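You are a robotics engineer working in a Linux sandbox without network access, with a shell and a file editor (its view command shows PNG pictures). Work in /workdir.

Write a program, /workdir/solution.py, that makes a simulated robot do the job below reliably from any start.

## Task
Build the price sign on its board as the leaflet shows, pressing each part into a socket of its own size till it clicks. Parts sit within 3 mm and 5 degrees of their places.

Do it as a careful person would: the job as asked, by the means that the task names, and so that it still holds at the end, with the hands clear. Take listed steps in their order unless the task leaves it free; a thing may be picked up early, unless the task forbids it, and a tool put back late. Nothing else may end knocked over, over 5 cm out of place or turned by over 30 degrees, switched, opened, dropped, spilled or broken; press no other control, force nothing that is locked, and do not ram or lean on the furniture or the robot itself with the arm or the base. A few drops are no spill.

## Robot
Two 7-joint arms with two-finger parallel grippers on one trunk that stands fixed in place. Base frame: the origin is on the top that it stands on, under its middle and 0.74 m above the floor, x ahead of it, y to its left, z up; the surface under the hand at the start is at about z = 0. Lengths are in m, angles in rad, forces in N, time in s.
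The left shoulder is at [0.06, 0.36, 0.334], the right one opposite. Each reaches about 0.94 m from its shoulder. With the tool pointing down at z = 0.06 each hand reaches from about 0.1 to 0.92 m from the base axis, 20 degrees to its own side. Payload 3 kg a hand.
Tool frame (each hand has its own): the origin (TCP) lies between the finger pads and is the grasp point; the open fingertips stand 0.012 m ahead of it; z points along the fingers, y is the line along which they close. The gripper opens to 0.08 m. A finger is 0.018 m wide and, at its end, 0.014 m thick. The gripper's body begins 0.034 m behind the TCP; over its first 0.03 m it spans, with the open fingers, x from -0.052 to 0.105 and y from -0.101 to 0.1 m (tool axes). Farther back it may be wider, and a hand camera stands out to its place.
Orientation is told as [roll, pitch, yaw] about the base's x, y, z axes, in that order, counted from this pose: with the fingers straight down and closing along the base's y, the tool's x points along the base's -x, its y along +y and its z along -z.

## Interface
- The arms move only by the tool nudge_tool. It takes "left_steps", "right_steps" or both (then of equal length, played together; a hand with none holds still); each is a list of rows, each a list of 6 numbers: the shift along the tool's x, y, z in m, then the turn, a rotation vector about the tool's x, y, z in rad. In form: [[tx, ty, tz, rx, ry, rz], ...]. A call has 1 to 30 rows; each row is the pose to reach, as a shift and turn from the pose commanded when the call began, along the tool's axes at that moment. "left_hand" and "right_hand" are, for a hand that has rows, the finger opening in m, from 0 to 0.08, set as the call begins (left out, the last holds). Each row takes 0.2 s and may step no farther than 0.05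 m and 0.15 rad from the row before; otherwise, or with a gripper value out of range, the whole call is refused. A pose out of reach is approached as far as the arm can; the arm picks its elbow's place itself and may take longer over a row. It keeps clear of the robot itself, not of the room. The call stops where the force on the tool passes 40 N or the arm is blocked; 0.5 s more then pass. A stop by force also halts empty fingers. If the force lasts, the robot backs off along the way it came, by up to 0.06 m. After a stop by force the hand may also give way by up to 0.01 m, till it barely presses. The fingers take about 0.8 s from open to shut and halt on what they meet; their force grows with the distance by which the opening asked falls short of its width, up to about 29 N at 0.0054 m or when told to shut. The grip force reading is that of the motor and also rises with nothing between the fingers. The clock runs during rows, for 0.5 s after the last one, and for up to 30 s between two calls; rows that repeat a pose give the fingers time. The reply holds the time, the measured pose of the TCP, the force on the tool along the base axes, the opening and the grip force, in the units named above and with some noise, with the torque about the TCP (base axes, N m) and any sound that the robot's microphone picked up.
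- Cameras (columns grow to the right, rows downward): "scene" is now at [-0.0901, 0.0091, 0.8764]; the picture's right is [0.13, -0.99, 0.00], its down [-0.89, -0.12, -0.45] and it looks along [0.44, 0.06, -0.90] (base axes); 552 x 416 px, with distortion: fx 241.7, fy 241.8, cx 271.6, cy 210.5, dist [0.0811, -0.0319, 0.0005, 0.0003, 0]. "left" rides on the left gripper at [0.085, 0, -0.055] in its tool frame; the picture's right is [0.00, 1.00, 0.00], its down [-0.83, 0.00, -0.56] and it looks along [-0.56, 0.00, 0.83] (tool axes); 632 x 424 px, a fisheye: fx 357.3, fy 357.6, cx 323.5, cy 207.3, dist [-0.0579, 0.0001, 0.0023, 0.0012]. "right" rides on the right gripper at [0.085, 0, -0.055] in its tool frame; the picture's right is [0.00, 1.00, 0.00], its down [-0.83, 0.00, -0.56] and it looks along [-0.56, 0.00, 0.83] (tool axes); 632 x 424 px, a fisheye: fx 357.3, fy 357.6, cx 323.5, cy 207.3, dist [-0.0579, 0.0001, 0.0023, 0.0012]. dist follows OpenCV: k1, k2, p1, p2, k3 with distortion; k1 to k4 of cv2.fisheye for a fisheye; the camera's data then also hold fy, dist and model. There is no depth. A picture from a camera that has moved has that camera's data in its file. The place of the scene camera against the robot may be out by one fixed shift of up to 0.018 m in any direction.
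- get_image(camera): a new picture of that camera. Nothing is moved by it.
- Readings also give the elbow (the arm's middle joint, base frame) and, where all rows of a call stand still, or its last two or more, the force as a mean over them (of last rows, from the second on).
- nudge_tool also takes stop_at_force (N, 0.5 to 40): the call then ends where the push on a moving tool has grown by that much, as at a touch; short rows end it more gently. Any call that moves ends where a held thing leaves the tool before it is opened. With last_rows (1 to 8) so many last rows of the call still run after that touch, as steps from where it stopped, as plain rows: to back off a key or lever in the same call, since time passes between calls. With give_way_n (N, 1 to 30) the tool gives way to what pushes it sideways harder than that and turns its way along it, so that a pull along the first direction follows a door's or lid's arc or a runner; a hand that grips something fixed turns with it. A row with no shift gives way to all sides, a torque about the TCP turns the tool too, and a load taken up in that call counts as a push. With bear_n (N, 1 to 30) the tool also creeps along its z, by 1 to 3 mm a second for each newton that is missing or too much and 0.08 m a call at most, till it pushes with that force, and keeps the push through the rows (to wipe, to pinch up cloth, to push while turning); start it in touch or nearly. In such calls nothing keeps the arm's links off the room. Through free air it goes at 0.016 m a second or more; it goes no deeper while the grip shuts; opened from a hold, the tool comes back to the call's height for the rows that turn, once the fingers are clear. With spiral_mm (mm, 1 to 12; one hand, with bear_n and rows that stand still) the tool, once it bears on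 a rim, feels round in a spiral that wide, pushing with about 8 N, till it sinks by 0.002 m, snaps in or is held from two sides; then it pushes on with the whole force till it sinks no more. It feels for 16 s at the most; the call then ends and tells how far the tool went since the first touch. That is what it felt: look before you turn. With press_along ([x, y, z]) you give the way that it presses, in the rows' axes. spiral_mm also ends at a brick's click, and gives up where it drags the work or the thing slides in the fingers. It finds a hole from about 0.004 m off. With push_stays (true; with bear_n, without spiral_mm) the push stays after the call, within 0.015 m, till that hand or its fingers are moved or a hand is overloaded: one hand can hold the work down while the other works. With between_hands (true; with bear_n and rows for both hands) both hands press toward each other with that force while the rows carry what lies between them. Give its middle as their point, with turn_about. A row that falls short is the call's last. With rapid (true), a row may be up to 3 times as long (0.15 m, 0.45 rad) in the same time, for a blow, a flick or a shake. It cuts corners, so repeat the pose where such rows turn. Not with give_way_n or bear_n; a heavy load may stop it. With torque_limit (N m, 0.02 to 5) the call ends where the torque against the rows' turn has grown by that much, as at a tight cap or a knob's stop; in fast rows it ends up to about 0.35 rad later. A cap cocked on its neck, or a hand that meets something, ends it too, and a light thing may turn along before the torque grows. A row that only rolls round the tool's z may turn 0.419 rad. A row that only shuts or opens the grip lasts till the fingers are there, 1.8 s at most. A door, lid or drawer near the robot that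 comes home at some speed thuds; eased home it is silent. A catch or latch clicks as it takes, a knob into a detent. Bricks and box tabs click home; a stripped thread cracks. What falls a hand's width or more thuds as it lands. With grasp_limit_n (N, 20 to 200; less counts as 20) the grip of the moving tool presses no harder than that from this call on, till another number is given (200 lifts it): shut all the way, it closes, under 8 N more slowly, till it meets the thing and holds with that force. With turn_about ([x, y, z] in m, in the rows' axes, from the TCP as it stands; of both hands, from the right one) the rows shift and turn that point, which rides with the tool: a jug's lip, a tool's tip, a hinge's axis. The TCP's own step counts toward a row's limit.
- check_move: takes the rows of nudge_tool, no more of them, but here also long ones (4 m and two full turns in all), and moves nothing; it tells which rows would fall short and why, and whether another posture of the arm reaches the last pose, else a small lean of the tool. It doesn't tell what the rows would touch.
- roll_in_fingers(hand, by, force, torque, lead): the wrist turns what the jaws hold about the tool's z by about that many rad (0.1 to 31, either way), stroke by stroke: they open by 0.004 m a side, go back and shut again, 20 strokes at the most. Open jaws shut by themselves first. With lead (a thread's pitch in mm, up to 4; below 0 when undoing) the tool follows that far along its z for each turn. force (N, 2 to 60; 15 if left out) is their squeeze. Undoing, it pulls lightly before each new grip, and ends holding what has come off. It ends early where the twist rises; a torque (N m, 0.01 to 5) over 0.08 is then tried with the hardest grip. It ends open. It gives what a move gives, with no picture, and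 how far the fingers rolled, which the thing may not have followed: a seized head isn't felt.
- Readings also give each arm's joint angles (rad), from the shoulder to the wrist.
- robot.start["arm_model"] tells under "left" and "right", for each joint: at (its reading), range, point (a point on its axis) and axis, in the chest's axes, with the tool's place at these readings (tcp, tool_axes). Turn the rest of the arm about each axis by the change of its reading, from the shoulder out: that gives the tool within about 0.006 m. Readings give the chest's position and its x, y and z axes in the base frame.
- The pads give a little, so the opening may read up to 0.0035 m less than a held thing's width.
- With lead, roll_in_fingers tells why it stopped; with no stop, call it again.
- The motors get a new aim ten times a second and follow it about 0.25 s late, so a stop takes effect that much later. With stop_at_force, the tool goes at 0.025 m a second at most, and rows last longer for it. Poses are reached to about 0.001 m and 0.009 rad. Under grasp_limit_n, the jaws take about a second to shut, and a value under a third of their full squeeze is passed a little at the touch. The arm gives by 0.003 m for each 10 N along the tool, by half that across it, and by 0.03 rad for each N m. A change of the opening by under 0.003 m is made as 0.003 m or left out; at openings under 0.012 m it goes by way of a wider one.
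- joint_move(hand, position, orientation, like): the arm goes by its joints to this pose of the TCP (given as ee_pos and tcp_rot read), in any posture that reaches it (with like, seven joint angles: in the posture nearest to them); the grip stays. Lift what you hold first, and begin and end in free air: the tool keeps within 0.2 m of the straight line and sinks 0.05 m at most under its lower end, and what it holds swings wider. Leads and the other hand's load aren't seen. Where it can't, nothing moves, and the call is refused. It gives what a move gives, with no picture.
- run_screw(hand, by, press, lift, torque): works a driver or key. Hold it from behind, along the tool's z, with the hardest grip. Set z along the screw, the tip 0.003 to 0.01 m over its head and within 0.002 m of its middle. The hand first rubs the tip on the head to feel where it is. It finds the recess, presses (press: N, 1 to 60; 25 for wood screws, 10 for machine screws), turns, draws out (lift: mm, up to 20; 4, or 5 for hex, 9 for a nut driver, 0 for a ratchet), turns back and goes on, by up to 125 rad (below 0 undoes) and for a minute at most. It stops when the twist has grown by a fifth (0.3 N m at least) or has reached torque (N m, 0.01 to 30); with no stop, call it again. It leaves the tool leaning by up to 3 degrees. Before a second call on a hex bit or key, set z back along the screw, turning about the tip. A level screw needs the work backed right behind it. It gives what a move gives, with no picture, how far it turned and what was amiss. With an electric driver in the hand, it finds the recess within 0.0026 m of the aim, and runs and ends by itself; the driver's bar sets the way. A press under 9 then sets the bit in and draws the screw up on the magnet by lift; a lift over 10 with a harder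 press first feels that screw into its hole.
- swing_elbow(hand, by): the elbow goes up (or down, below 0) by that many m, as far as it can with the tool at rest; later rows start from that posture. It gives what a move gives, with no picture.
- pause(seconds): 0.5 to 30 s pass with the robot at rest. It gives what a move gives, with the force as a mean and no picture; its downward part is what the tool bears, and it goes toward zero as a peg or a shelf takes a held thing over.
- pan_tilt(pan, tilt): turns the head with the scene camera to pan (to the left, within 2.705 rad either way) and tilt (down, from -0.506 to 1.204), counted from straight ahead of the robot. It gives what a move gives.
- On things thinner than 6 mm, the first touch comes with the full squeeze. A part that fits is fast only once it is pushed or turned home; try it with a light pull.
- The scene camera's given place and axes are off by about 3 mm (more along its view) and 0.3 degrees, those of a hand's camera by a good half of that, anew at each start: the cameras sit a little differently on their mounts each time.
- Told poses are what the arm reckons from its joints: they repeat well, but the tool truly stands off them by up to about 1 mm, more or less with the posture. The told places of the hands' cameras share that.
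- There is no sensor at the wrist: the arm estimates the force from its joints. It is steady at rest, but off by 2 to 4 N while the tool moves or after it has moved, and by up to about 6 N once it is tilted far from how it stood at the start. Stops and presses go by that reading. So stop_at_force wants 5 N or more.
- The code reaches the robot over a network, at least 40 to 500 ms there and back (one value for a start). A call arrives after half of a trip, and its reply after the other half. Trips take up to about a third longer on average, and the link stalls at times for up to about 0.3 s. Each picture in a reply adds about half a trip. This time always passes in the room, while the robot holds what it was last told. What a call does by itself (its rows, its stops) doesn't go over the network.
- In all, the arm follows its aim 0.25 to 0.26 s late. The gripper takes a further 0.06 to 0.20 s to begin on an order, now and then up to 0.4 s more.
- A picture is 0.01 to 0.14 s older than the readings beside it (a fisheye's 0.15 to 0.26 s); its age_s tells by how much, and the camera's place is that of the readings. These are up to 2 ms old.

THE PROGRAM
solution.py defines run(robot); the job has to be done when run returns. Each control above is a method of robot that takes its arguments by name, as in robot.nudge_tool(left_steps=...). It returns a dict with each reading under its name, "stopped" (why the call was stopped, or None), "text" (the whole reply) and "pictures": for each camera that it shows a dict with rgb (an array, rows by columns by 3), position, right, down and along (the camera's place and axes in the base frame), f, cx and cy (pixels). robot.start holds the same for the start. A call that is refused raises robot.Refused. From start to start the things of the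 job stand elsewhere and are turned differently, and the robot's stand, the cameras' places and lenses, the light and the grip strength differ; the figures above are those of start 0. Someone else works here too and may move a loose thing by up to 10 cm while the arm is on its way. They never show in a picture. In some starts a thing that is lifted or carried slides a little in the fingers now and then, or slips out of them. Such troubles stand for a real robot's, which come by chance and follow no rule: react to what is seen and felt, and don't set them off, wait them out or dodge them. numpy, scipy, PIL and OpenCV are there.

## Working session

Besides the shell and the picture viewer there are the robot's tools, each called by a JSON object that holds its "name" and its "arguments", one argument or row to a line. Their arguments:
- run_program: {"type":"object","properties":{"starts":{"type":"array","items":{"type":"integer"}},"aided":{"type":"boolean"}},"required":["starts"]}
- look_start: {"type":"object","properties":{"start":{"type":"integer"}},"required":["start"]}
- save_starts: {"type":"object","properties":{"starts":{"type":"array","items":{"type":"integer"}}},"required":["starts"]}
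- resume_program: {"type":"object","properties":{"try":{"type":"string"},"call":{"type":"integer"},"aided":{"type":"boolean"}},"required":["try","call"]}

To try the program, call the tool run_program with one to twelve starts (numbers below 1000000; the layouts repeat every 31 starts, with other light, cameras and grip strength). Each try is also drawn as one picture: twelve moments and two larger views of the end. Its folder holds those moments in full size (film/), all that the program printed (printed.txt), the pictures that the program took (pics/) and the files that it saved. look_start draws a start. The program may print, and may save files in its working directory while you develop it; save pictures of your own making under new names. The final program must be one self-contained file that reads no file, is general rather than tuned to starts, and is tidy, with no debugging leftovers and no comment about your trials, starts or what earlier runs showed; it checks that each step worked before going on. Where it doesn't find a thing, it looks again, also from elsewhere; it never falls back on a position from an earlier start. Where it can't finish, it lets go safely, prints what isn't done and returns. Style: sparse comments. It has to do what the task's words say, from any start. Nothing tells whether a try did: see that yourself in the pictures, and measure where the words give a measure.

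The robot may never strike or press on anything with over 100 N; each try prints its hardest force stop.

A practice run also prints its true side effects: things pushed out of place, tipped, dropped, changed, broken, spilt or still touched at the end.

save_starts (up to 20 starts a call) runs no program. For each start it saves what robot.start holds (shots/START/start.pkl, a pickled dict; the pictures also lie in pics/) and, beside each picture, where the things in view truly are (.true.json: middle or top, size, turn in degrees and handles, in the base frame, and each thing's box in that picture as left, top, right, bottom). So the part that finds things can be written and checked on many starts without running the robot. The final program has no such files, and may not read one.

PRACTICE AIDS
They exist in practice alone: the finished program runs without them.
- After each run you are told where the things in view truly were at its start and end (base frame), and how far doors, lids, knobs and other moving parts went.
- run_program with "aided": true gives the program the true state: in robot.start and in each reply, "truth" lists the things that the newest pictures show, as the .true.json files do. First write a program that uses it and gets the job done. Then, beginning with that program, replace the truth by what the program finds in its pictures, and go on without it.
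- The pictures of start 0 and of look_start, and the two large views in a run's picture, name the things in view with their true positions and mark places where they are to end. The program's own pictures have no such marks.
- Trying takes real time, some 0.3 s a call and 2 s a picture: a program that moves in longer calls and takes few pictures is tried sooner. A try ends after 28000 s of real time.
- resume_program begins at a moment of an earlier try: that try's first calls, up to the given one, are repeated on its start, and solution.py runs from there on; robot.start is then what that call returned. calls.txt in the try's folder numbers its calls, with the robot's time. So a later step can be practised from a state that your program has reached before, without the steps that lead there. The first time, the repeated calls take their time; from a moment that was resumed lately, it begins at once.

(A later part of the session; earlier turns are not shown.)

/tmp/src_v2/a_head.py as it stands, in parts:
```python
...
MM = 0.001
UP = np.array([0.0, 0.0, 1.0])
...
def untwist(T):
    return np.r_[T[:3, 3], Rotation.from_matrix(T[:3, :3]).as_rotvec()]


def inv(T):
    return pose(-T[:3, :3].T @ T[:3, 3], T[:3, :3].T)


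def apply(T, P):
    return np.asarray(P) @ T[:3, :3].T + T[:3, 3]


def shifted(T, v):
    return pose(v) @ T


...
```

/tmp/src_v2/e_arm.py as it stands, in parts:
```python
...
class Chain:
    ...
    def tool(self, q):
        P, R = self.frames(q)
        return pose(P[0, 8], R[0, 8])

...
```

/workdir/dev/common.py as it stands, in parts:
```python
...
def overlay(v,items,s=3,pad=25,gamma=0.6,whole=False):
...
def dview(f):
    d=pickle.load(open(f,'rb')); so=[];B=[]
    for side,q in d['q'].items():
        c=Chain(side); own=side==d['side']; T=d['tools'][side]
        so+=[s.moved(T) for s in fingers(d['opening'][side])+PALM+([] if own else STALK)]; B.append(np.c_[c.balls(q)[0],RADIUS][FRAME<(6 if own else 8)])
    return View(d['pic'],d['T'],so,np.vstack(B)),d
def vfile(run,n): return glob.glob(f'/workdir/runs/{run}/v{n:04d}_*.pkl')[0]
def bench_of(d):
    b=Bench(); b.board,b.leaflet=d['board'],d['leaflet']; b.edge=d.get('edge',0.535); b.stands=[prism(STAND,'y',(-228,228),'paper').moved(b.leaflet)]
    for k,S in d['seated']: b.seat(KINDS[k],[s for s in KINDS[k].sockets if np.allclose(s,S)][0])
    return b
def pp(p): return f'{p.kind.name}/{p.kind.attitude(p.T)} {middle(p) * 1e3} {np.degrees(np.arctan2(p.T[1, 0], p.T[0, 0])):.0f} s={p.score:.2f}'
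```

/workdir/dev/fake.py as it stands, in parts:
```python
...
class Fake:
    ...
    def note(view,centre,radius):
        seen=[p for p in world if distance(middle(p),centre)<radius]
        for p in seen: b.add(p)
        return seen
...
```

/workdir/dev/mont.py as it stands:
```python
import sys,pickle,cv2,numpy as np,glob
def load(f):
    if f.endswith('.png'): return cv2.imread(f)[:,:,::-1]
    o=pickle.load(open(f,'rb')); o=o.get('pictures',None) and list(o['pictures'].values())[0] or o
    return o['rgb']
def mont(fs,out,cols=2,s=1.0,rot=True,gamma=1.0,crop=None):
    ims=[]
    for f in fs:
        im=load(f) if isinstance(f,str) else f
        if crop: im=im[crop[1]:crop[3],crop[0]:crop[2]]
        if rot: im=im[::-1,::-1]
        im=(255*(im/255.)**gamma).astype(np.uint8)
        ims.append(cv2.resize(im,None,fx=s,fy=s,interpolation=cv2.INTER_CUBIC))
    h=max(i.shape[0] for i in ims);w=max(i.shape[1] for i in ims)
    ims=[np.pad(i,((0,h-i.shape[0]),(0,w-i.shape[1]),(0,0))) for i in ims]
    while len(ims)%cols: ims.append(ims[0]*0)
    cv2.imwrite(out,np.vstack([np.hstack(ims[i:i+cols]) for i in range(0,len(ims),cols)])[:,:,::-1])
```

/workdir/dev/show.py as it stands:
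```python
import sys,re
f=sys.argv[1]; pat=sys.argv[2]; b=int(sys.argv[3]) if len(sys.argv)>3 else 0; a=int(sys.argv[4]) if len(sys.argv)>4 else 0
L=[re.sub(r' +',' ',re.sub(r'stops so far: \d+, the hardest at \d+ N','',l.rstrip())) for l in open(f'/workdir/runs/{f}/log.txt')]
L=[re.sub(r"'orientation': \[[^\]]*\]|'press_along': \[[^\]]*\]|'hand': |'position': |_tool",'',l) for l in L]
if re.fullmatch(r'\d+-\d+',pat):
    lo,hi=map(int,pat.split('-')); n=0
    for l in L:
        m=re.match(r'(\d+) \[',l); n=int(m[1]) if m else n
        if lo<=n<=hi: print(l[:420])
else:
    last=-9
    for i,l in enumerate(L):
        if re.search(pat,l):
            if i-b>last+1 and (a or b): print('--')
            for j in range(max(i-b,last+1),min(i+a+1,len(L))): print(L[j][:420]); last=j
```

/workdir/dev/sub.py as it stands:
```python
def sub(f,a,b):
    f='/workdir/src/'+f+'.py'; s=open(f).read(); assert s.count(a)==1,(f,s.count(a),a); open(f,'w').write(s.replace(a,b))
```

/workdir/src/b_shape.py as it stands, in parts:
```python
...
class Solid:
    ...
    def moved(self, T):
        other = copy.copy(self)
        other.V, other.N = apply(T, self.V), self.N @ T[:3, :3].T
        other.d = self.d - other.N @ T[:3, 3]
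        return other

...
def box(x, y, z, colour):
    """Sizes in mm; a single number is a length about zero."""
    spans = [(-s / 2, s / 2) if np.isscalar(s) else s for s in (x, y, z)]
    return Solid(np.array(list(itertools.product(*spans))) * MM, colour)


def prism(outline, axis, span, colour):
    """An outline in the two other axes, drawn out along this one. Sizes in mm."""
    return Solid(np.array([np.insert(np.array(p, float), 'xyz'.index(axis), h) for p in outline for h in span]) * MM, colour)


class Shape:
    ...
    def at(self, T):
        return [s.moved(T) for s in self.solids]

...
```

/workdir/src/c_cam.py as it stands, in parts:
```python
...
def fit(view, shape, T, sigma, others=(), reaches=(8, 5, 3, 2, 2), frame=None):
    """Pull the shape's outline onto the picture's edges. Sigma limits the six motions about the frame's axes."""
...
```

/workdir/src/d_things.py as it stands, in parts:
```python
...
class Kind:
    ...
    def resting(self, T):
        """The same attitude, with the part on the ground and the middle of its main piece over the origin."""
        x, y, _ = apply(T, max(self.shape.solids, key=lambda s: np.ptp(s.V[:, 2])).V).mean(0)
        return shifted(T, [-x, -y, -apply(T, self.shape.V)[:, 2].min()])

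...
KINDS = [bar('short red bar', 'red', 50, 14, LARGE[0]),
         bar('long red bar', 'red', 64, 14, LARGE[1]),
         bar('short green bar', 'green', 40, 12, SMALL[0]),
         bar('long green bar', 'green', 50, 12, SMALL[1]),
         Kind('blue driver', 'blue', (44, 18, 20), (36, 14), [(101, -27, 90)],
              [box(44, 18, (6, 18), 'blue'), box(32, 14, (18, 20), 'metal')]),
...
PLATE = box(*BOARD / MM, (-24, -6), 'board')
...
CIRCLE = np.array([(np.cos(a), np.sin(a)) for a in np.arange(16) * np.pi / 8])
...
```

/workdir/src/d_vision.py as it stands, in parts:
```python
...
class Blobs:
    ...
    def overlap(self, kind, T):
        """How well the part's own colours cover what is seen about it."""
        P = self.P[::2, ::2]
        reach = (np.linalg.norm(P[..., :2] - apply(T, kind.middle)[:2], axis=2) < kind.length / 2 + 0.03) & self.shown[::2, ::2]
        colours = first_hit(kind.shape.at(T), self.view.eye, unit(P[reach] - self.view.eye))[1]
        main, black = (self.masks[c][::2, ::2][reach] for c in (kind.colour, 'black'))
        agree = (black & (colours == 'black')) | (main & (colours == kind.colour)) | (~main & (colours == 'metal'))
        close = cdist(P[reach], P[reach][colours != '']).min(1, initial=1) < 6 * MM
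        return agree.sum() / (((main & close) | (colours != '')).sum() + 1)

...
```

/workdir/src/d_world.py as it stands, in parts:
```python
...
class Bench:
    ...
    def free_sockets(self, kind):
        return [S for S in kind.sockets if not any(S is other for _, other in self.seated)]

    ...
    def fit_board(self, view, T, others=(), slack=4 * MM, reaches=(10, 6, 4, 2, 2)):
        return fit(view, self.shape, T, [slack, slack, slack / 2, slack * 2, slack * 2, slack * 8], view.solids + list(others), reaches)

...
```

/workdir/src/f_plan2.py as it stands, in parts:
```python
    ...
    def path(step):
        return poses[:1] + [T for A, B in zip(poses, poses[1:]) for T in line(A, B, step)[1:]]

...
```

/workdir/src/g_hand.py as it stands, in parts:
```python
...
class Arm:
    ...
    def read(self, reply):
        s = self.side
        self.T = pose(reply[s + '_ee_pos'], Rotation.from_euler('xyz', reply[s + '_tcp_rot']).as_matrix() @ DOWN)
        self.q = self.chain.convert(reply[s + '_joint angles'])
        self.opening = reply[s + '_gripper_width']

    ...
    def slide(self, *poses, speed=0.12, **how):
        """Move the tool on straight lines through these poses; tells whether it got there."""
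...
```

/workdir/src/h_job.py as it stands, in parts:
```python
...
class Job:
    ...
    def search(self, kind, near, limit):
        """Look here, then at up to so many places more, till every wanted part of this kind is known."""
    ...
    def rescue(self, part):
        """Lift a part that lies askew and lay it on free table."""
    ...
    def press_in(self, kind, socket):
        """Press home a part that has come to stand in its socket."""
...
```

View /workdir/dev/m0.png

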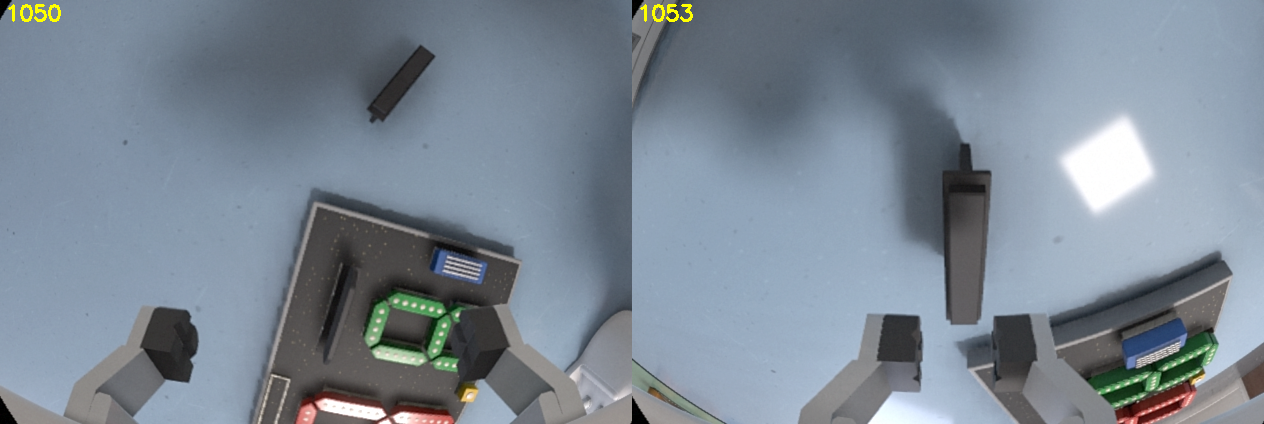

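```bash
cd /workdir; python3 dev/show.py 025_start25 'pick TROUBLE' 7 0 | sed -E "s/q=\[[^]]*\]//" | grep -E "choose|note|TROUBLE|stop_at|get_image" | cut -c1-300 | head -60;  python3 dev/show.py 025_start11 'pick TROUBLE' 9 0 | sed -E "s/q=\[[^]]*\]//" | grep -E "choose|note|TROUBLE|stop_at|get_image|hand': 0.0\}" | cut -c1-300 | head -40; python3 dev/show.py 025_start13 'passed its limit' 2 1 | sed -E "s/q=\[[^]]*\]//" | cut -c1-300
```

```text
577 [1513] get_image {'camera': 'left'} ->
 # note (0.9s) long green bar/0 [ 265.16 -118.96 6. ] 70 s=0.59; short green bar/0 [ 341.66 -121.57 6. ] 122 s=0.69; short green bar/0 [ 341.66 -121.57 6. ] 122 s=0.69; blue driver/1 [ 374.09 -145.29 10. ] 63 s=0.47 | loose 10 strays 5
 # pick TROUBLE ('the short green bar is not where it was', array([ 0.32, -0.14, 0.01]))
 # choose (0.1s) ==== left cost 2.51 short green bar/0 [ 340.57 -121.7 6. ] 122 s=0.76 spot None
587 [1541] get_image {'camera': 'left'} ->
 # note (0.5s) long green bar/0 [ 265. -118.89 6. ] 70 s=0.69; short green bar/0 [ 321.02 -141.09 6. ] -95 s=0.68; blue driver/1 [ 375.04 -145.21 10. ] 59 s=0.46 | loose 10 strays 5
 # pick TROUBLE ('the short green bar is not where it was', array([ 0.34, -0.12, 0.01]))
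 # choose (0.1s) ==== right cost 2.89 short green bar/0 [ 341.04 -121.67 6. ] 123 s=0.73 spot None
594 [1565] get_image {'camera': 'right'} ->
 # note (0.6s) long green bar/0 [ 264.46 -119.07 6. ] 70 s=0.69; short green bar/0 [ 320.59 -141.27 6. ] -95 s=0.72; blue driver/1 [ 374.42 -145.35 10. ] 60 s=0.48 | loose 10 strays 5
 # pick TROUBLE ('the short green bar is not where it was', array([ 0.34, -0.12, 0.01]))
901 [2336] get_image {'camera': 'left'} ->
 # note (0.4s) yellow dot/0 [170.43 395.19 7. ] 58 s=0.62 | loose 3 strays 5
903 [2343] nudge {'left_steps': '2 rows to [ 0.83 -0.31 35.16 0.41 1.99 3.44]', 'stop_at_force': 12} -> t=1835.1 p=[174.4 401.5 18.9]  F=[0.6, 0.7, -1.0] w=0.032 g=0.1 left hand out of reach, approached as far as the arm can: row 2 (row 2: the arm would meet the robot's body; short by 0.003 m and 0.
 # pick TROUBLE ('the fingers missed the yellow dot', array([0.17, 0.4 , 0.02]))
910 [2362] get_image {'camera': 'left'} ->
 # note (0.4s) yellow dot/0 [171.23 395.78 7. ] 59 s=0.66 | loose 3 strays 5
912 [2367] nudge {'left_steps': '2 rows to [-0.19 0.45 34.57 -4.8 -4. 2.08]', 'stop_at_force': 12} -> t=1852.1 p=[179.1 391.2 19.5]  F=[-0.7, -1.9, 0.3] w=0.0283 g=0.2 left hand out of reach, approached as far as the arm can: row 2 (row 2: the arm would meet the robot's body; short by 0.005 m and 0.
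 # pick TROUBLE ('the fingers missed the yellow dot', array([0.18, 0.39, 0.02]))
 # choose (1.1s) ==== left cost 6.86 yellow dot/0 [171.29 394.93 7. ] 55 s=0.56 spot [ 360. 279.12 7. 1570.8 0. 0. ]
928 [2416] get_image {'camera': 'left'} ->
 # note (0.4s) yellow dot/0 [171.79 396.26 7. ] 61 s=0.71 | loose 3 strays 5
 # pick TROUBLE ('the yellow dot lies otherwise than it seemed',)
932 [2434] get_image {'camera': 'left'} ->
 # note (0.5s) yellow dot/0 [170.09 395.29 7. ] 57 s=0.61 | loose 3 strays 5
934 [2441] nudge {'left_steps': '2 rows to [-0.23 0.19 35.27 -2.46 -2. -1.88]', 'stop_at_force': 12} -> t=1898.3 p=[173.9 401. 18.8]  F=[2.2, 1.2, -1.7] w=0.0319 g=0.0
 # pick TROUBLE ('the fingers missed the yellow dot', array([0.17, 0.4 , 0.02]))
139 [425] get_image {'camera': 'right'} ->
 # note (0.4s) short red bar/0 [175.54 312.05 7. ] -47 s=0.75; long green bar/0 [188.2 200.15 6. ] 130 s=0.71 | loose 16 strays 5
141 [429] nudge {'right_steps': '2 rows to [-0.39 0.42 34.95 1.42 0. 3.36]', 'stop_at_force': 12} -> t=257.5 p=[185.5 301.9 24. ]  F=[0.6, 0.5, 2.2] w=0.0322 g=0.1 right hand out of reach, approached as far as the arm can: row 2 (row 2: the arm would meet the robot's body; short by 0.007 m and 0.0 r
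 # pick TROUBLE ('the fingers missed the short red bar', array([0.18, 0.3 , 0.02]))
151 [451] get_image {'camera': 'left'} ->
 # note (0.4s) short red bar/0 [173.34 313.95 7. ] -47 s=0.66; long green bar/0 [186.88 200.58 6. ] 130 s=0.80 | loose 16 strays 5
153 [454] nudge {'left_steps': '2 rows to [-0.66 -0.36 34.59 0.93 1. -0.99]', 'stop_at_force': 12} -> t=278.9 p=[188.5 297.4 17.4]  F=[0.1, 1.4, 1.2] w=0.032 g=0.0
154 [455] nudge {'left_steps': '5 rows to [0. 0. 0. 0. 0. 0.]', 'left_hand': 0.0} -> t=280.9 p=[188.5 297.4 17.4]  F=[0.1, 1.5, 1.1] w=0.0 g=21.5
 # pick TROUBLE ('the fingers missed the short red bar', array([0.19, 0.3 , 0.02]))
 # go TROUBLE ('the right arm found no way',)
 # pick TROUBLE ('the right arm found no way',)
--
416 [1053] nudge {'left_steps': '3 rows to [0. 0. 0. 0. 0. 0.]', 'left_hand': 0.06934896468576732} -> t=729.2 p=[317.3 -31.4 93.6]  F=[0.3, 2.2, 0.4] w=0.0692 g=0.1
417 [1057] nudge {'left_steps': '3 rows to [-0.17 -0. 54.8 4. -4. -0.01]', 'stop_at_force': 7} -> t=732.1 p=[316.9 -32. 39.1]  F=[1.7, 2.0, 1.2] w=0.0692 g=0.0
418 [1060] nudge {'left_steps': '5 rows to [0. 0. 0. 0. 0. 0.]', 'left_hand': 0.0} -> t=734.5 p=[319.9 -31.1 57.9]  F=[1.1, -2.6, 8.6] w=0.0199 g=24.3 stopped in row 2 (left hand): the force on the tool passed its limit at 40 N (the readings are from after the stop); the commanded pose is now the me
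419 [1063] nudge {'left_steps': '1 rows to [-0.04 -0.24 -8. 0. 0. 0. ]', 'stop_at_force': 6} -> t=736.3 p=[320.1 -31.5 73.6]  F=[-5.8, 14.4, 27.8] w=0.0029 g=26.8 stopped in row 1 (left hand): the force on the tool changed by as much as was asked; the commanded pose now lies on the row's line, as fa
--
435 [1113] nudge {'left_steps': '3 rows to [ 0.4 -0.92 54.5 2. -2. 3.24]', 'stop_at_force': 7} -> t=774.1 p=[313.3 -32.8 39.6]  F=[0.9, 2.2, 0.8] w=0.0695 g=0.1 
436 [1119] nudge {'left_steps': '5 rows to [0. 0. 0. 0. 0. 0.]', 'left_hand': 0.0} -> t=780.6 p=[314.9 -29.9 48.7]  F=[-0.8, 15.5, 22.8] w=0.0315 g=30.2 
437 [1121] nudge {'left_steps': '1 rows to [-0.07 -0.11 -8. 0. 0. 0. ]', 'stop_at_force': 6} -> t=781.9 p=[316. -31. 58.8]  F=[-0.5, 3.7, 14.3] w=0.0185 g=30.0 stopped in row 1 (left hand): the force on the tool passed its limit at 40 N (the readings are from after the stop); the commanded pose is n
438 [1123] nudge {'left_steps': '3 rows to [0. 0. 0. 0. 0. 0.]', 'left_hand': 0.06950352056373797} -> t=784.3 p=[315.7 -31. 58.5]  F=[1.5, 1.5, 0.0] w=0.069 g=0.1 
--
452 [1163] nudge {'right_steps': '3 rows to [0. 0. 0. 0. 0. 0.]', 'right_hand': 0.06872362200172603} -> t=813.6 p=[316.4 -26.6 93.8]  F=[1.0, -0.3, -0.9] w=0.069 g=0.1 
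453 [1165] nudge {'right_steps': '3 rows to [-0.47 -0.29 54.98 -0. -0. -2.01]', 'stop_at_force': 7} -> t=816.5 p=[316.6 -27.1 38.5]  F=[0.8, 0.0, 0.0] w=0.069 g=0.1 
454 [1169] nudge {'right_steps': '5 rows to [0. 0. 0. 0. 0. 0.]', 'right_hand': 0.0} -> t=819.1 p=[316.1 -30.7 52.6]  F=[-1.5, -4.9, 11.6] w=0.0206 g=29.7 stopped in row 2 (right hand): the force on the tool passed its limit at 40 N (the readings are from after the stop); the commanded pose is now t
455 [1171] nudge {'right_steps': '1 rows to [-0.02 -0.13 -8. 0. 0. 0. ]', 'stop_at_force': 6} -> t=820.2 p=[316.1 -30.9 60.9]  F=[0.7, -4.2, 8.5] w=0.0139 g=30.2 
```

```bash
cd /workdir/dev; cat > ed.py <<'E'
from sub import sub
sub('d_things', """    prism(CIRCLE * 93 - [0, 5 * s], 'z', (48, 130), 'hand'))]""", """    prism(CIRCLE * 93 - [0, 5 * s], 'z', (48, 130), 'hand'), prism(CIRCLE * 102, 'z', (128, 175), 'hand'))]""")
sub('h_job', """        arm.slide(shifted(tool, UP * -0.009), speed=0.01, stop_at_force=24)
        low = abs(arm.T[2, 3] - tool[2, 3]) < 1.2 * MM
""", """        arm.slide(shifted(tool, UP * -0.02), speed=0.01, stop_at_force=28)
        low = abs(arm.T[2, 3] - tool[2, 3]) < 1.1 * MM
""")
sub('h_job', """arm.slide(shifted(arm.T, UP * -0.007), stop_at_force=22)""", """arm.slide(shifted(arm.T, UP * -0.012), stop_at_force=24)""")
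sub('h_job', """            if socket is not None:
                self.press_in(kind, socket)
            elif part and part.score > (0.06 - 0.015 * self.whim if kind.finned else 0.2):
                self.rescue(part)
""", """            if socket is not None and self.presses + (part.T[2, 2] < 0.8 and not kind.finned) <= 0:
                self.presses += 1
                self.press_in(kind, socket)
            elif part and part.score > (0.06 - 0.015 * self.whim if kind.finned else 0.2):
                self.presses -= socket is not None
                self.rescue(part)
""")
sub('h_job', """        self.board_shift, self.board_lost = np.zeros(3), False
""", """        self.board_shift, self.board_lost = np.zeros(3), False
        self.presses = 0  # Pressing and lifting take turns on a part that lies over its socket.
""")
sub('h_job', """            failures = 0 if len(bench.free_sockets(kind)) < wanted else failures + 1
""", """            failures += 1
            if len(bench.free_sockets(kind)) < wanted:
                failures = self.presses = 0
""")
sub('h_job', "8 * z + 0.7 * bench.on_board", "8 * z + 2 * bench.on_board")
E
python3 ed.py; sed -n 280,297p ../src/h_job.py; cat fake.py | head -70
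```

```text
        for kind, socket in sorted(((k, S) for k in KINDS for S in bench.free_sockets(k)), key=lambda s: (board @ s[1])[0, 3]):
            grips = [g for arm in self.arms for g in self.seating_grips(arm, kind, board, [socket], clutter) if g.width == kind.waist]
            total += max(min((g.cost for g in grips), default=12) - 1.8, 0)
            if total > limit:
                break
        return total

    def roomier_board(self):
        """The small shift of the board, as x, y and turn from where it was found, that best frees its sockets."""
        bench, walls = self.bench, Clutter(self.bench.furniture(), floor=-1.0)
        edge = np.vstack([np.linspace(a, b, 12) for a, b, _, _ in PLATE.edges()])
        loose = [apply(p.T, p.kind.shape.V) for p in bench.loose]
        tight = min(walls.gap(apply(bench.board, edge)[None], np.zeros(len(edge)))[0], 0.01)
        best = self.hardship(bench.board) - 1, None
        for turn, far, angle in itertools.product((0, 0.2, -0.2, 0.38, -0.38), (0.037, 0.022), np.arange(12) * np.pi / 6):
            shift = np.array([far * np.cos(angle), far * np.sin(angle), turn])
            board = nudged(bench.board, shift - self.board_shift)
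            cost = 20 * far + 3 * abs(turn) + 1.5 * sum(beyond(apply(inv(board), V), BOARD).min() < 0.004 for V in loose)
"""Kinematic stand-in for the robot with perception taken from the surveys: tests the planning only."""
from replay import *
import common
from collections import Counter
class Refused(Exception): pass
class Fake:
    Refused=Refused
    def __init__(s,start):
        s.ch={a:Chain(a) for a in('left','right')}; s.q={a:s.ch[a].convert(start[a+'_joint angles']) for a in s.ch}; s.w={a:0.08 for a in s.ch}
        s.start={**start,**s.reply()}; s.moves=0; s.eff=0; s.short=0; s.next_width=None
    def reply(s,**k):
        o=dict(stopped=None,**k)
        for a,c in s.ch.items():
            T=c.tool(s.q[a]); o[a+'_ee_pos']=T[:3,3]; o[a+'_tcp_rot']=Rotation.from_matrix(T[:3,:3]@DOWN).as_euler('xyz'); o[a+'_joint angles']=c.convert(s.q[a]); o[a+'_gripper_width']=s.w[a]; o[a+'_force']=[0,0,0]
        return o
    def joint_move(s,hand,position,orientation,like):
        q=s.ch[hand].convert(like); s.moves+=1; s.eff+=abs(q-s.q[hand]).max(); s.q[hand]=q; return s.reply()
    def nudge_tool(s,**k):
        a='left' if 'left_steps' in k else 'right'; c=s.ch[a]; T=c.tool(s.q[a])
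        for r in k[a+'_steps']:
            q=c.follow(s.q[a][None],T@twist(np.array(r)))[0]
            if np.isnan(q).any() or c.margin(q)<0: s.short+=1; break
            s.q[a]=q
        if a+'_hand' in k: s.w[a]=k[a+'_hand'] or s.next_width or 0; s.next_width=None
        return s.reply(heard='snap' if 'bear_n' in k else None)
def play(n,verbose=False):
    start=pickle.load(open(f'/workdir/shots/{n}/start.pkl','rb')); robot=Fake(start); job=Job(robot); b=job.bench=load_bench(n)
    b.loose=[Part(KINDS[k],T,s) for k,T,s in pickle.load(open(f"/tmp/cache_v2/bench{n}.pkl","rb"))["loose"]] if n in (8,9) else b.loose; b.loose=[p for k in KINDS for p in b.stock(k)]
    b.loose=[p._replace(T=aimed(middle(p)*[1,1,0],UP,p.T[:3,0])@p.kind.rests[0]) if p.kind.attitude(p.T)==1 and p.kind.colour!='blue' else p for p in b.loose]
    world=list(b.loose); notes=[]; B=b.board
    def note(view,centre,radius):
        seen=[p for p in world if distance(middle(p),centre)<radius]
        for p in seen: b.add(p)
        return seen
    b.note=note; job.check_board=lambda *a:b.board; job.check_load=lambda *a:None; job.proud=lambda *a:0.0; job.search=lambda *a:None; job.examine=lambda *a:None; job.stands_out=lambda *a:False
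    for arm in job.arms:
        arm.view=lambda:None
        def grasp(width,arm=arm):
            robot.next_width=width; ok=Arm.grasp(arm,width)
            world[:]=[p for p in world if p is not job.current]; return ok
        arm.grasp=grasp
    sd=job.set_down
    def set_down(arm,spots):
        old=list(b.loose); sd(arm,spots); world.extend(p for p in b.loose if not any(p is w for w in old)); notes.append('detour')
    job.set_down=set_down
    sb=job.shift_board
    def shift_board(shift):
        job.current=None; r=sb(shift); notes.append(f"shift {shift*1e3} at {len(b.seated)} {r}"); return r
    job.shift_board=shift_board
    ch=job.choose; costs=[]
    def choose(*a):
        t=time.time(); p=ch(*a); costs.append(p.cost); job.current=p.part
        g=p.ways.tags[p.ways.cost.argmin()]
        if p.spot is not None and g.cost>1.2: notes.append(f'{p.part.kind.name[:9]}{np.round(middle(p.part)[:2]*1e3)} g{g.cost:.1f}')
        if verbose: print('  ',p.arm.side,round(p.cost,2),pp(p.part),None if p.spot is None else p.spot[:3,3],f'{time.time()-t:.1f}s')
        return p
    job.choose=choose
    common.print=lambda *a:notes.append(a[-1])
    t=time.time()
    for arm in job.arms: arm.rise(0.38-arm.T[2,3])
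    for k in KINDS: job.build(k)
    del common.print
    left=[pp(p) for p in world]
    print(n,f'{time.time()-t:.0f}s moves {robot.moves} short {robot.short} max {max(costs,default=0):.1f}',dict(Counter(notes)),'LEFT' if left else '',left or '',flush=True)
if __name__=='__main__':
    for n in map(int,sys.argv[1:]): play(n,len(sys.argv)==2)
```

```bash
cd /workdir/dev; sed -n 30,60p common.py; for r in 025_start0 025_start12 025_start13 025_start9; do python3 show.py $r 'proud \(.*\) [12]\.[0-9]*$' 2 0 | grep get_image | tail -1; done
```

```text
def surveyview(f):
    d=pickle.load(open(f,'rb')); so=[];B=[]
    for side,q in d['q'].items():
        c=Chain(side); own=side==d['side']; T=d['tool'] if own else c.tool(q)
        so+=[s.moved(T) for s in fingers(0.08)+PALM+([] if own else STALK)]; B.append(np.c_[c.balls(q)[0],RADIUS][FRAME<(6 if own else 8)])
    return View(d['pic'],d['T'],so,np.vstack(B))
def truth(n):
    tr=[]
    for f in glob.glob(f'/workdir/shots/{n%31}/pics/*.true.json'):
        for t in json.load(open(f))['things']:
            if not any(np.allclose(t['centre'],u['centre']) for u in tr): tr.append(t)
    return tr
def heading(T): return np.arctan2(T[1,0],T[0,0])
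def dview(f):
    d=pickle.load(open(f,'rb')); so=[];B=[]
    for side,q in d['q'].items():
        c=Chain(side); own=side==d['side']; T=d['tools'][side]
        so+=[s.moved(T) for s in fingers(d['opening'][side])+PALM+([] if own else STALK)]; B.append(np.c_[c.balls(q)[0],RADIUS][FRAME<(6 if own else 8)])
    return View(d['pic'],d['T'],so,np.vstack(B)),d
def vfile(run,n): return glob.glob(f'/workdir/runs/{run}/v{n:04d}_*.pkl')[0]
def bench_of(d):
    b=Bench(); b.board,b.leaflet=d['board'],d['leaflet']; b.edge=d.get('edge',0.535); b.stands=[prism(STAND,'y',(-228,228),'paper').moved(b.leaflet)]
    for k,S in d['seated']: b.seat(KINDS[k],[s for s in KINDS[k].sockets if np.allclose(s,S)][0])
    return b
def pp(p): return f'{p.kind.name}/{p.kind.attitude(p.T)} {middle(p) * 1e3} {np.degrees(np.arctan2(p.T[1, 0], p.T[0, 0])):.0f} s={p.score:.2f}'
656 [1657] get_image {'camera': 'right'} ->
903 [2052] get_image {'camera': 'left'} ->
765 [1863] get_image {'camera': 'right'} ->
715 [1720] get_image {'camera': 'left'} ->
```

```bash
cd /workdir/dev; cat > drv.py <<'E'
from common import *
old=KINDS[4]
alts={'old':old}
for name,top,m in (('b20',20,(32,14,(20,20.2))),('b19',19,(32,14,(19,20))),('b20s',20,(30,12,(20,20.2)))):
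    alts[name]=Kind('blue driver','blue',(44,18,20),(36,14),[(101,-27,90)],[box(44,18,(6,top),'blue'),box(*m,'metal')])
alts['none']=Kind('blue driver','blue',(44,18,20),(36,14),[(101,-27,90)],[box(44,18,(6,20),'blue')])
ims=[]
for run,n in (('025_start0',656),('025_start12',903),('025_start13',765),('025_start9',715)):
    v,d=dview(vfile(run,n)); b=bench_of(d); S=old.sockets[0]
    B=b.fit_board(v,b.board,old.shape.at(b.board@S)); seat=B.T@S
    for name,k in alts.items():
        f=fit(v,k.shape,seat,[0.3*MM,0.3*MM,3*MM,0.03,0.03,0.02],v.solids+[PLATE.moved(B.T)])
        print(run,name,round(f.score,2),f.count,untwist(inv(seat)@f.T)*1e3)
    if len(ims)<4:
        for k in (old,alts['b20']): ims.append(cv2.resize(overlay(v,[(k.shape,seat,v.solids)],s=4),(480,480)))
cv2.imwrite('m0.png',np.hstack(ims)[...,::-1])
E
python3 drv.py
```

```text
025_start0 old 0.76 148 [ -0.06   0.18   1.99 -21.36 -11.83  -0.52]
025_start0 b20 0.75 152 [  0.1    0.15   0.04 -21.79  34.4    3.84]
025_start0 b19 0.75 150 [  0.04   0.16   0.99 -21.88  11.21   2.23]
025_start0 b20s 0.75 152 [  0.1    0.15   0.04 -21.79  34.4    3.84]
025_start0 none 0.75 152 [  0.1    0.15   0.04 -21.79  34.4    3.84]
025_start12 old 0.73 148 [ -0.12   0.18   2.29 -17.17 -15.55   6.79]
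025_start12 b20 0.74 152 [  0.04   0.14   0.43 -18.56  29.35  12.09]
025_start12 b19 0.73 150 [ -0.04   0.18   1.36 -16.85   7.     9.14]
025_start12 b20s 0.74 152 [  0.04   0.14   0.43 -18.56  29.35  12.09]
025_start12 none 0.74 152 [  0.04   0.14   0.43 -18.56  29.35  12.09]
025_start13 old 0.78 148 [ 0.15  0.07  2.18 -2.59 20.16  5.01]
025_start13 b20 0.83 152 [  0.1    0.07   0.34   1.53 -34.27  -0.71]
025_start13 b19 0.8 150 [ 0.13  0.07  1.28 -0.28 -8.47  2.64]
025_start13 b20s 0.83 152 [  0.1    0.07   0.34   1.53 -34.27  -0.71]
025_start13 none 0.83 152 [  0.1    0.07   0.34   1.53 -34.27  -0.71]
025_start9 old 0.67 148 [ -0.04   0.07   2.4  -10.14 -22.5   -7.15]
025_start9 b20 0.66 152 [ 0.06  0.08  0.53 -9.65 24.99 -7.1 ]
025_start9 b19 0.67 150 [  0.     0.07   1.49 -10.     1.22  -6.11]
025_start9 b20s 0.66 152 [ 0.06  0.08  0.53 -9.65 24.99 -7.1 ]
025_start9 none 0.66 152 [ 0.06  0.08  0.53 -9.65 24.99 -7.1 ]
```

View /workdir/dev/m0.png

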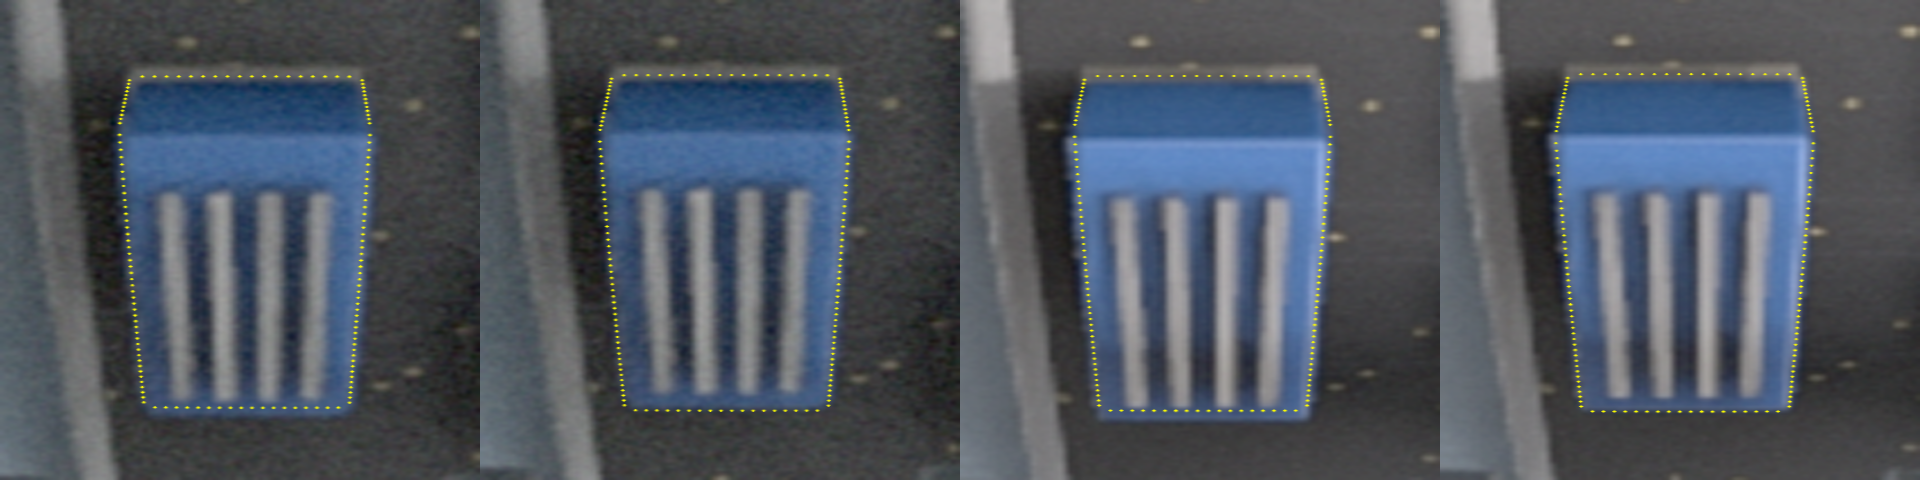

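```bash
cd /workdir/dev; cat > ed.py <<'E'
from sub import sub
sub('d_things', "[box(44, 18, (6, 18), 'blue'), box(32, 14, (18, 20), 'metal')]", "[box(44, 18, (6, 20), 'blue'), box(32, 14, (20, 20.2), 'metal')]")
sub('h_job', "speed=0.01, stop_at_force=28)", "speed=0.008, stop_at_force=26)")
E
cat regress.py; cat replay.py
```

```text
"""Identification of loose parts in saved views against the truth."""
from common import *
from collections import Counter
C=Counter(); scores=[]; names=[k.name for k in KINDS]
step=int(sys.argv[1])
for run in sys.argv[2:]:
    files=[f for f in sorted(glob.glob(f'/workdir/runs/{run}/v*.pkl')) if f.endswith(('come_over.pkl','set_down.pkl','look.pkl'))]
    for f in files[::step]:
        v,d=dview(f)
        if d['leaflet'] is None or d['truth'] is None: continue
        b=bench_of(d); far=f.endswith('look.pkl'); c=v.ground([v.size/2])[0] if far else d['tool'][:3,3]+d['tool'][:3,2]*(0.01-d['tool'][2,3])/d['tool'][2,2]; r=0.2 if far else 0.06
        seen=b.note(v,c,r); tr=[t for t in d['truth'] if t['name'] in names and t['foot_top_z'][0]<0.002]; tag=run[4:]+'/'+os.path.basename(f)[1:-4]
        for t in tr:
            p0=np.array(t['centre']); k=KINDS[names.index(t['name'])]
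            if distance(p0,c)>r-0.02 or not v.shows(p0+np.array([[0,0,0],[.02,0,0],[-.02,0,0],[0,.02,0],[0,-.02,0]]),MAST+[PLATE.moved(b.board)]).all(): continue
            att={90:0,0:1,180:2}.get(int(round(t['tilt']/90))*90); m=[p for p in seen if distance(middle(p),p0)<0.012]
            ok=m and m[0].kind is k and k.attitude(m[0].T)==att and distance(middle(m[0]),p0)<0.0045
            C[('far' if far else 'near','ok' if ok else 'wrong' if m else 'miss')]+=1
            if ok: scores.append(m[0].score)
            else: print(tag,t['name'],p0*1e3,t['tilt'],[pp(p) for p in m])
        for p in seen:
            if p.kind.colour=='blue': C['driver',p.kind.attitude(p.T)]+=1; C['driver score']+=p.score
            elif p.kind.finned: C['visor',p.score>0.6]+=1; p.score>0.6 or print(tag,'low',pp(p))
            elif not any(distance(middle(p),np.array(t['centre']))<0.012 for t in tr): C['false']+=1; print(tag,'false',pp(p))
print(dict(C),np.percentile(scores,[1,10,50]))
from common import *
def views_of(n):
    for r in ('019','020','017'):
        fs=sorted(glob.glob(f'/workdir/runs/{r}_start{n}/v00[012]*_look.pkl'))[:8]
        if fs: return [dview(f)[0] for f in fs]
    return [surveyview(f) for f in sorted(glob.glob(f'/workdir/runs/014_start{n}/v*.pkl'))]
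def stage(n):
    f=f'/workdir/dev/cache/stage{n}.pkl'; V=views_of(n); b=Bench()
    if os.path.exists(f): b.board,b.leaflet=pickle.load(open(f,'rb'))
    else:
        gaze=np.mean([v.ground([v.size/2])[0][1] for v in V]); area=[-0.06,gaze-0.62],[0.76,gaze+0.62]
        assert b.find_board(V,chart(*area,3*MM,RIM)); s,b.leaflet=find_leaflet(V,chart(*area,2*MM,0.0),b.board); pickle.dump((b.board,b.leaflet),open(f,'wb'))
    b.stands=find_stands(V,b.leaflet); b.edge=find_edge(V,b.leaflet); return V,b
def load_bench(n):
    d=pickle.load(open(f'/workdir/dev/cache/bench{n}.pkl','rb')); b=Bench(); b.board,b.leaflet,b.edge=d["board"],d["leaflet"],d["edge"]
    b.stands=[Solid(V,"paper") for V in d["stands"]]; b.strays=[Solid(V,'white') for V in d['strays']]; b.loose=[Part(KINDS[k],T,s) for k,T,s in d['loose']]; return b
if __name__=='__main__':
  os.makedirs('/workdir/dev/cache',exist_ok=True)
  for n in map(int,sys.argv[1:]):
    V,b=stage(n); t=time.time()
    for v in V: b.note(v,v.ground([v.size/2])[0],0.27)
    pickle.dump(dict(edge=b.edge,board=b.board,leaflet=b.leaflet,stands=[s.V for s in b.stands],strays=[s.V for s in b.strays],loose=[(KINDS.index(p.kind),p.T,p.score) for p in b.loose]),open(f'/workdir/dev/cache/bench{n}.pkl','wb'))
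    bad=[t['name']+str(t['centre'][:2]) for t in truth(n) if t['name'] in [k.name for k in KINDS] and not any(p.kind.name==t['name'] and distance(middle(p),np.array(t['centre']))<0.005 and p.kind.attitude(p.T)==(1 if 'driver' in t['name'] else 0) for p in b.loose)]
    sp=lambda p:f'{p.kind.name[:6]}/{p.kind.attitude(p.T)}({middle(p)[0]*1e3:.0f},{middle(p)[1]*1e3:.0f}){p.score:.2f}'
    print(n,f'{time.time()-t:.0f}s',''.join(str(sum(p.kind is k for p in b.loose)) for k in KINDS),'strays',len(b.strays),*[sp(p) for p in b.loose if p.score<0.6 or p.kind.name in('visor','blue driver')],'BAD' if bad else '',*bad,flush=True)
```

```bash
cd /workdir/dev; export OMP_NUM_THREADS=1; cat > drv2.py <<'E'
from common import *
k=KINDS[4]; out=[]
for run in sorted(glob.glob('/workdir/runs/02[45]_*')):
    L=open(run+'/log.txt').read().split('\n')
    for i,l in enumerate(L):
        if '# note' in l and 'blue driver' in l:
            j=i
            while 'get_image' not in L[j]: j-=1
            n=int(L[j].split()[0])
            if n>20: out.append((os.path.basename(run),n,l))
import re
res=[]
for run,n,l in out[::3]:
    m=re.search(r'blue driver/(\d) \[([^\]]*)\] (-?\d+) s=([\d.]+)',l); p=np.array(m[2].split(),float)/1e3
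    v,d=dview(vfile(run,n)); b=bench_of(d); seen=[s for s in b.note(v,p*[1,1,0],0.03) if s.kind is k]
    res.append((float(m[4]),seen[0].score if seen else 0)); print(run,n,m[1],p*1e3,m[4],'->',*[pp(s) for s in seen])
print(np.mean(res,0))
E
python3 drv2.py | tail -1; python3 ed.py; python3 drv2.py | tail -45
```

```text
[0.6  0.57]
024_start30 256 1 [ 469.05 -339.29   11.  ] 0.77 -> blue driver/1 [ 469.05 -339.29   10.  ] -169 s=0.72
024_start30 395 1 [ 469.98 -340.74   11.  ] 0.84 -> blue driver/1 [ 469.98 -340.74   10.  ] -167 s=0.84
024_start30 433 1 [ 469.25 -339.56   11.  ] 0.76 -> blue driver/1 [ 469.24 -339.56   10.  ] -168 s=0.74
024_start30 508 1 [ 469.45 -339.56   11.  ] 0.72 -> blue driver/1 [ 469.44 -339.56   10.  ] -169 s=0.68
024_start30 551 1 [ 469.8  -338.57   11.  ] 0.76 -> blue driver/1 [ 469.8  -338.57   10.  ] -167 s=0.74
024_start30 757 1 [ 470.88 -339.64   11.  ] 0.66 -> blue driver/1 [ 470.88 -339.64   10.  ] -166 s=0.60
024_start5 540 1 [ 539.01 -319.9    11.  ] 0.55 -> blue driver/1 [ 539.01 -319.9    10.  ] 92 s=0.53
025_start0 413 1 [ 200.24 -124.54   10.  ] 0.51 -> blue driver/1 [ 200.44 -124.37   10.  ] 46 s=0.49
025_start0 641 1 [482.15 -49.16  10.  ] 0.74 -> blue driver/1 [482.11 -49.09  10.  ] 143 s=0.57
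025_start11 164 1 [314.18 234.71  10.  ] 0.55 -> blue driver/1 [313.82 235.79  10.  ] 92 s=0.42
025_start11 426 1 [314.44 235.32  10.  ] 0.46 -> blue driver/1 [314.06 234.6   10.  ] 91 s=0.55
025_start11 520 1 [312.99 234.04  10.  ] 0.44 -> blue driver/1 [312.88 234.16  10.  ] 89 s=0.45
025_start11 526 1 [313.51 234.55  10.  ] 0.76 -> blue driver/1 [313.47 235.09  10.  ] 91 s=0.80
025_start11 542 1 [313.04 233.29  10.  ] 0.56 -> blue driver/1 [313.27 233.24  10.  ] 89 s=0.70
025_start11 734 1 [314.4  235.21  10.  ] 0.60 -> blue driver/1 [314.5  235.15  10.  ] 90 s=0.54
025_start12 89 1 [289.38 267.13  10.  ] 0.60 -> blue driver/1 [289.42 267.12  10.  ] 79 s=0.49
025_start12 179 1 [287.93 266.88  10.  ] 0.59 -> blue driver/1 [288.32 267.28  10.  ] 76 s=0.60
025_start12 193 1 [288.93 266.78  10.  ] 0.62 -> blue driver/1 [289.05 266.71  10.  ] 77 s=0.53
025_start12 374 1 [288.58 266.77  10.  ] 0.46 -> blue driver/1 [289.01 266.59  10.  ] 79 s=0.56
025_start12 471 1 [289.02 267.34  10.  ] 0.52 -> blue driver/1 [289.23 265.81  10.  ] 79 s=0.53
025_start12 553 1 [288.92 266.82  10.  ] 0.56 -> blue driver/1 [288.89 266.56  10.  ] 80 s=0.41
025_start12 607 1 [288.89 267.48  10.  ] 0.43 -> blue driver/1 [289.02 267.05  10.  ] 80 s=0.43
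025_start12 692 1 [288.6  267.45  10.  ] 0.53 -> blue driver/1 [288.62 266.96  10.  ] 80 s=0.44
025_start12 841 1 [288.93 267.44  10.  ] 0.60 -> blue driver/1 [288.73 267.36  10.  ] 79 s=0.48
025_start12 860 2 [285.91 604.75  10.  ] 0.59 -> blue driver/2 [286.   605.06  10.2 ] 171 s=0.42
025_start12 877 2 [359.83 254.55  10.  ] 0.61 -> blue driver/2 [359.94 254.9   10.2 ] 136 s=0.44
025_start13 711 1 [ 471.71 -279.8    10.  ] 0.60 -> blue driver/1 [ 471.48 -279.78   10.  ] 127 s=0.47
025_start13 736 0 [ 329.41 -194.25    9.  ] 0.54 -> blue driver/0 [ 329.41 -193.93    9.  ] 1 s=0.63
025_start22 258 1 [503.48 187.63  10.  ] 0.67 ->
025_start22 496 1 [501.53 188.33  10.  ] 0.63 -> blue driver/1 [501.45 188.74  10.  ] 84 s=0.73
025_start22 577 1 [503.2  193.51  10.  ] 0.75 -> blue driver/1 [503.04 193.72  10.  ] 87 s=0.74
025_start22 583 1 [502.65 191.9   10.  ] 0.57 -> blue driver/1 [502.68 192.01  10.  ] 87 s=0.66
025_start22 771 1 [523.41 308.91  10.  ] 0.61 -> blue driver/1 [523.49 308.83  10.  ] 82 s=0.64
025_start22 788 1 [450.61 184.38  10.  ] 0.79 -> blue driver/1 [450.64 184.51  10.  ] 136 s=0.62
025_start25 582 1 [ 373.91 -145.58   10.  ] 0.70 -> blue driver/1 [ 373.78 -145.57   10.  ] 62 s=0.76
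025_start25 594 1 [ 374.42 -145.35   10.  ] 0.48 ->
025_start25 613 1 [ 374.68 -145.63   10.  ] 0.46 -> blue driver/1 [ 374.76 -145.35   10.  ] 63 s=0.60
025_start25 685 1 [ 374.89 -145.97   10.  ] 0.59 -> blue driver/2 [ 377.43 -149.62   10.2 ] 62 s=0.45
025_start25 867 1 [ 374.48 -145.21   10.  ] 0.72 -> blue driver/1 [ 374.51 -145.28   10.  ] 63 s=0.57
025_start28 345 1 [177.05 -42.76  10.  ] 0.55 -> blue driver/1 [178.49 -41.42  10.  ] 98 s=0.60
025_start28 502 1 [179.19 -42.79  10.  ] 0.50 -> blue driver/1 [178.99 -42.75  10.  ] 99 s=0.41
025_start28 576 1 [179.03 -43.42  10.  ] 0.72 -> blue driver/1 [178.79 -43.46  10.  ] 100 s=0.56
025_start28 609 1 [180.34 -62.73  10.  ] 0.67 -> blue driver/1 [180.42 -62.54  10.  ] -179 s=0.44
025_start9 701 1 [238.29 -28.49  10.  ] 0.68 -> blue driver/1 [238.27 -28.43  10.  ] 169 s=0.58
[0.6  0.54]
```

```bash
cd /workdir/dev; export OMP_NUM_THREADS=1; cat > ed.py <<'E'
from sub import sub
sub('d_things', "box(32, 14, (20, 20.2), 'metal')]", "box(32, 14, (20, 22), 'metal')]")
sub('d_things', """        x, y, _ = apply(T, max(self.shape.solids, key=lambda s: np.ptp(s.V[:, 2])).V).mean(0)
        return shifted(T, [-x, -y, -apply(T, self.shape.V)[:, 2].min()])""", """        V = self.shape.V
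        x, y, _ = apply(T, max(self.shape.solids, key=lambda s: np.ptp(s.V[:, 2])).V).mean(0)
        return shifted(T, [-x, -y, -apply(T, V[V[:, 2] < self.height + MM])[:, 2].min()])""")
E
python3 ed.py; cp -r ../src /tmp/srcB; sed -i "s/(~main & (colours == 'metal'))/(~black \& (colours == 'metal'))/" /tmp/srcB/d_vision.py; python3 drv2.py > /tmp/a.txt & SRC=/tmp/srcB python3 drv2.py > /tmp/b.txt; wait; paste <(awk '{print $1,$2,$3}' /tmp/a.txt) <(sed -E 's/.*->( blue driver\/(.).*s=(.*))?/\2 \3/' /tmp/a.txt) <(sed -E 's/.*->( blue driver\/(.).*s=(.*))?/\2 \3/' /tmp/b.txt)
```

```text
024_start12 34 1	1 0.52	1 0.50
024_start12 83 1	1 0.39	1 0.41
024_start12 258 1	1 0.56	1 0.52
024_start12 311 1	1 0.52	1 0.55
024_start12 442 1	1 0.49	1 0.47
024_start12 491 1	1 0.47	1 0.45
024_start12 577 1	1 0.38	 
024_start17 278 1	1 0.38	 
024_start26 244 1	1 0.69	1 0.81
024_start26 636 1	1 0.49	2 0.36
024_start28 351 1	1 0.57	1 0.46
024_start28 547 1	1 0.69	1 0.69
024_start28 558 0	1 0.50	1 0.47
024_start28 569 1	1 0.56	1 0.55
024_start28 581 0	1 0.53	1 0.52
024_start30 185 1	1 0.83	1 0.88
024_start30 256 1	1 0.71	1 0.78
024_start30 395 1	1 0.83	1 0.88
024_start30 433 1	1 0.72	1 0.78
024_start30 508 1	1 0.66	1 0.73
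024_start30 551 1	1 0.73	1 0.76
024_start30 757 1	1 0.64	1 0.65
024_start5 540 1	1 0.51	1 0.45
025_start0 413 1	1 0.52	1 0.52
025_start0 641 1	1 0.56	1 0.58
025_start11 164 1	1 0.42	1 0.38
025_start11 426 1	1 0.55	1 0.72
025_start11 520 1	1 0.45	1 0.47
025_start11 526 1	1 0.79	1 0.63
025_start11 542 1	1 0.66	1 0.83
025_start11 734 1	1 0.50	1 0.52
025_start12 89 1	1 0.60	1 0.60
025_start12 179 1	1 0.62	1 0.63
025_start12 193 1	1 0.53	1 0.54
025_start12 374 1	1 0.56	1 0.54
025_start12 471 1	1 0.55	1 0.50
025_start12 553 1	1 0.40	1 0.36
025_start12 607 1	1 0.42	1 0.46
025_start12 692 1	1 0.43	1 0.39
025_start12 841 1	1 0.47	1 0.41
025_start12 860 2	2 0.44	2 0.44
025_start12 877 2	2 0.46	2 0.46
025_start13 711 1	1 0.45	1 0.64
025_start13 736 0	0 0.63	0 0.63
025_start22 258 1	 	 
025_start22 496 1	1 0.73	1 0.82
025_start22 577 1	1 0.73	1 0.77
025_start22 583 1	1 0.66	1 0.61
025_start22 771 1	1 0.64	1 0.61
025_start22 788 1	1 0.62	1 0.57
025_start25 582 1	1 0.76	1 0.76
025_start25 594 1	 	 
025_start25 613 1	1 0.61	1 0.57
025_start25 685 1	2 0.45	2 0.45
025_start25 867 1	1 0.54	1 0.47
025_start28 345 1	1 0.60	1 0.50
025_start28 502 1	1 0.43	1 0.45
025_start28 576 1	1 0.54	1 0.49
025_start28 609 1	1 0.42	1 0.41
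025_start9 701 1	1 0.55	1 0.67
[0.6 0.54] 	[0.6  0.54]	[0.6  0.54]
```

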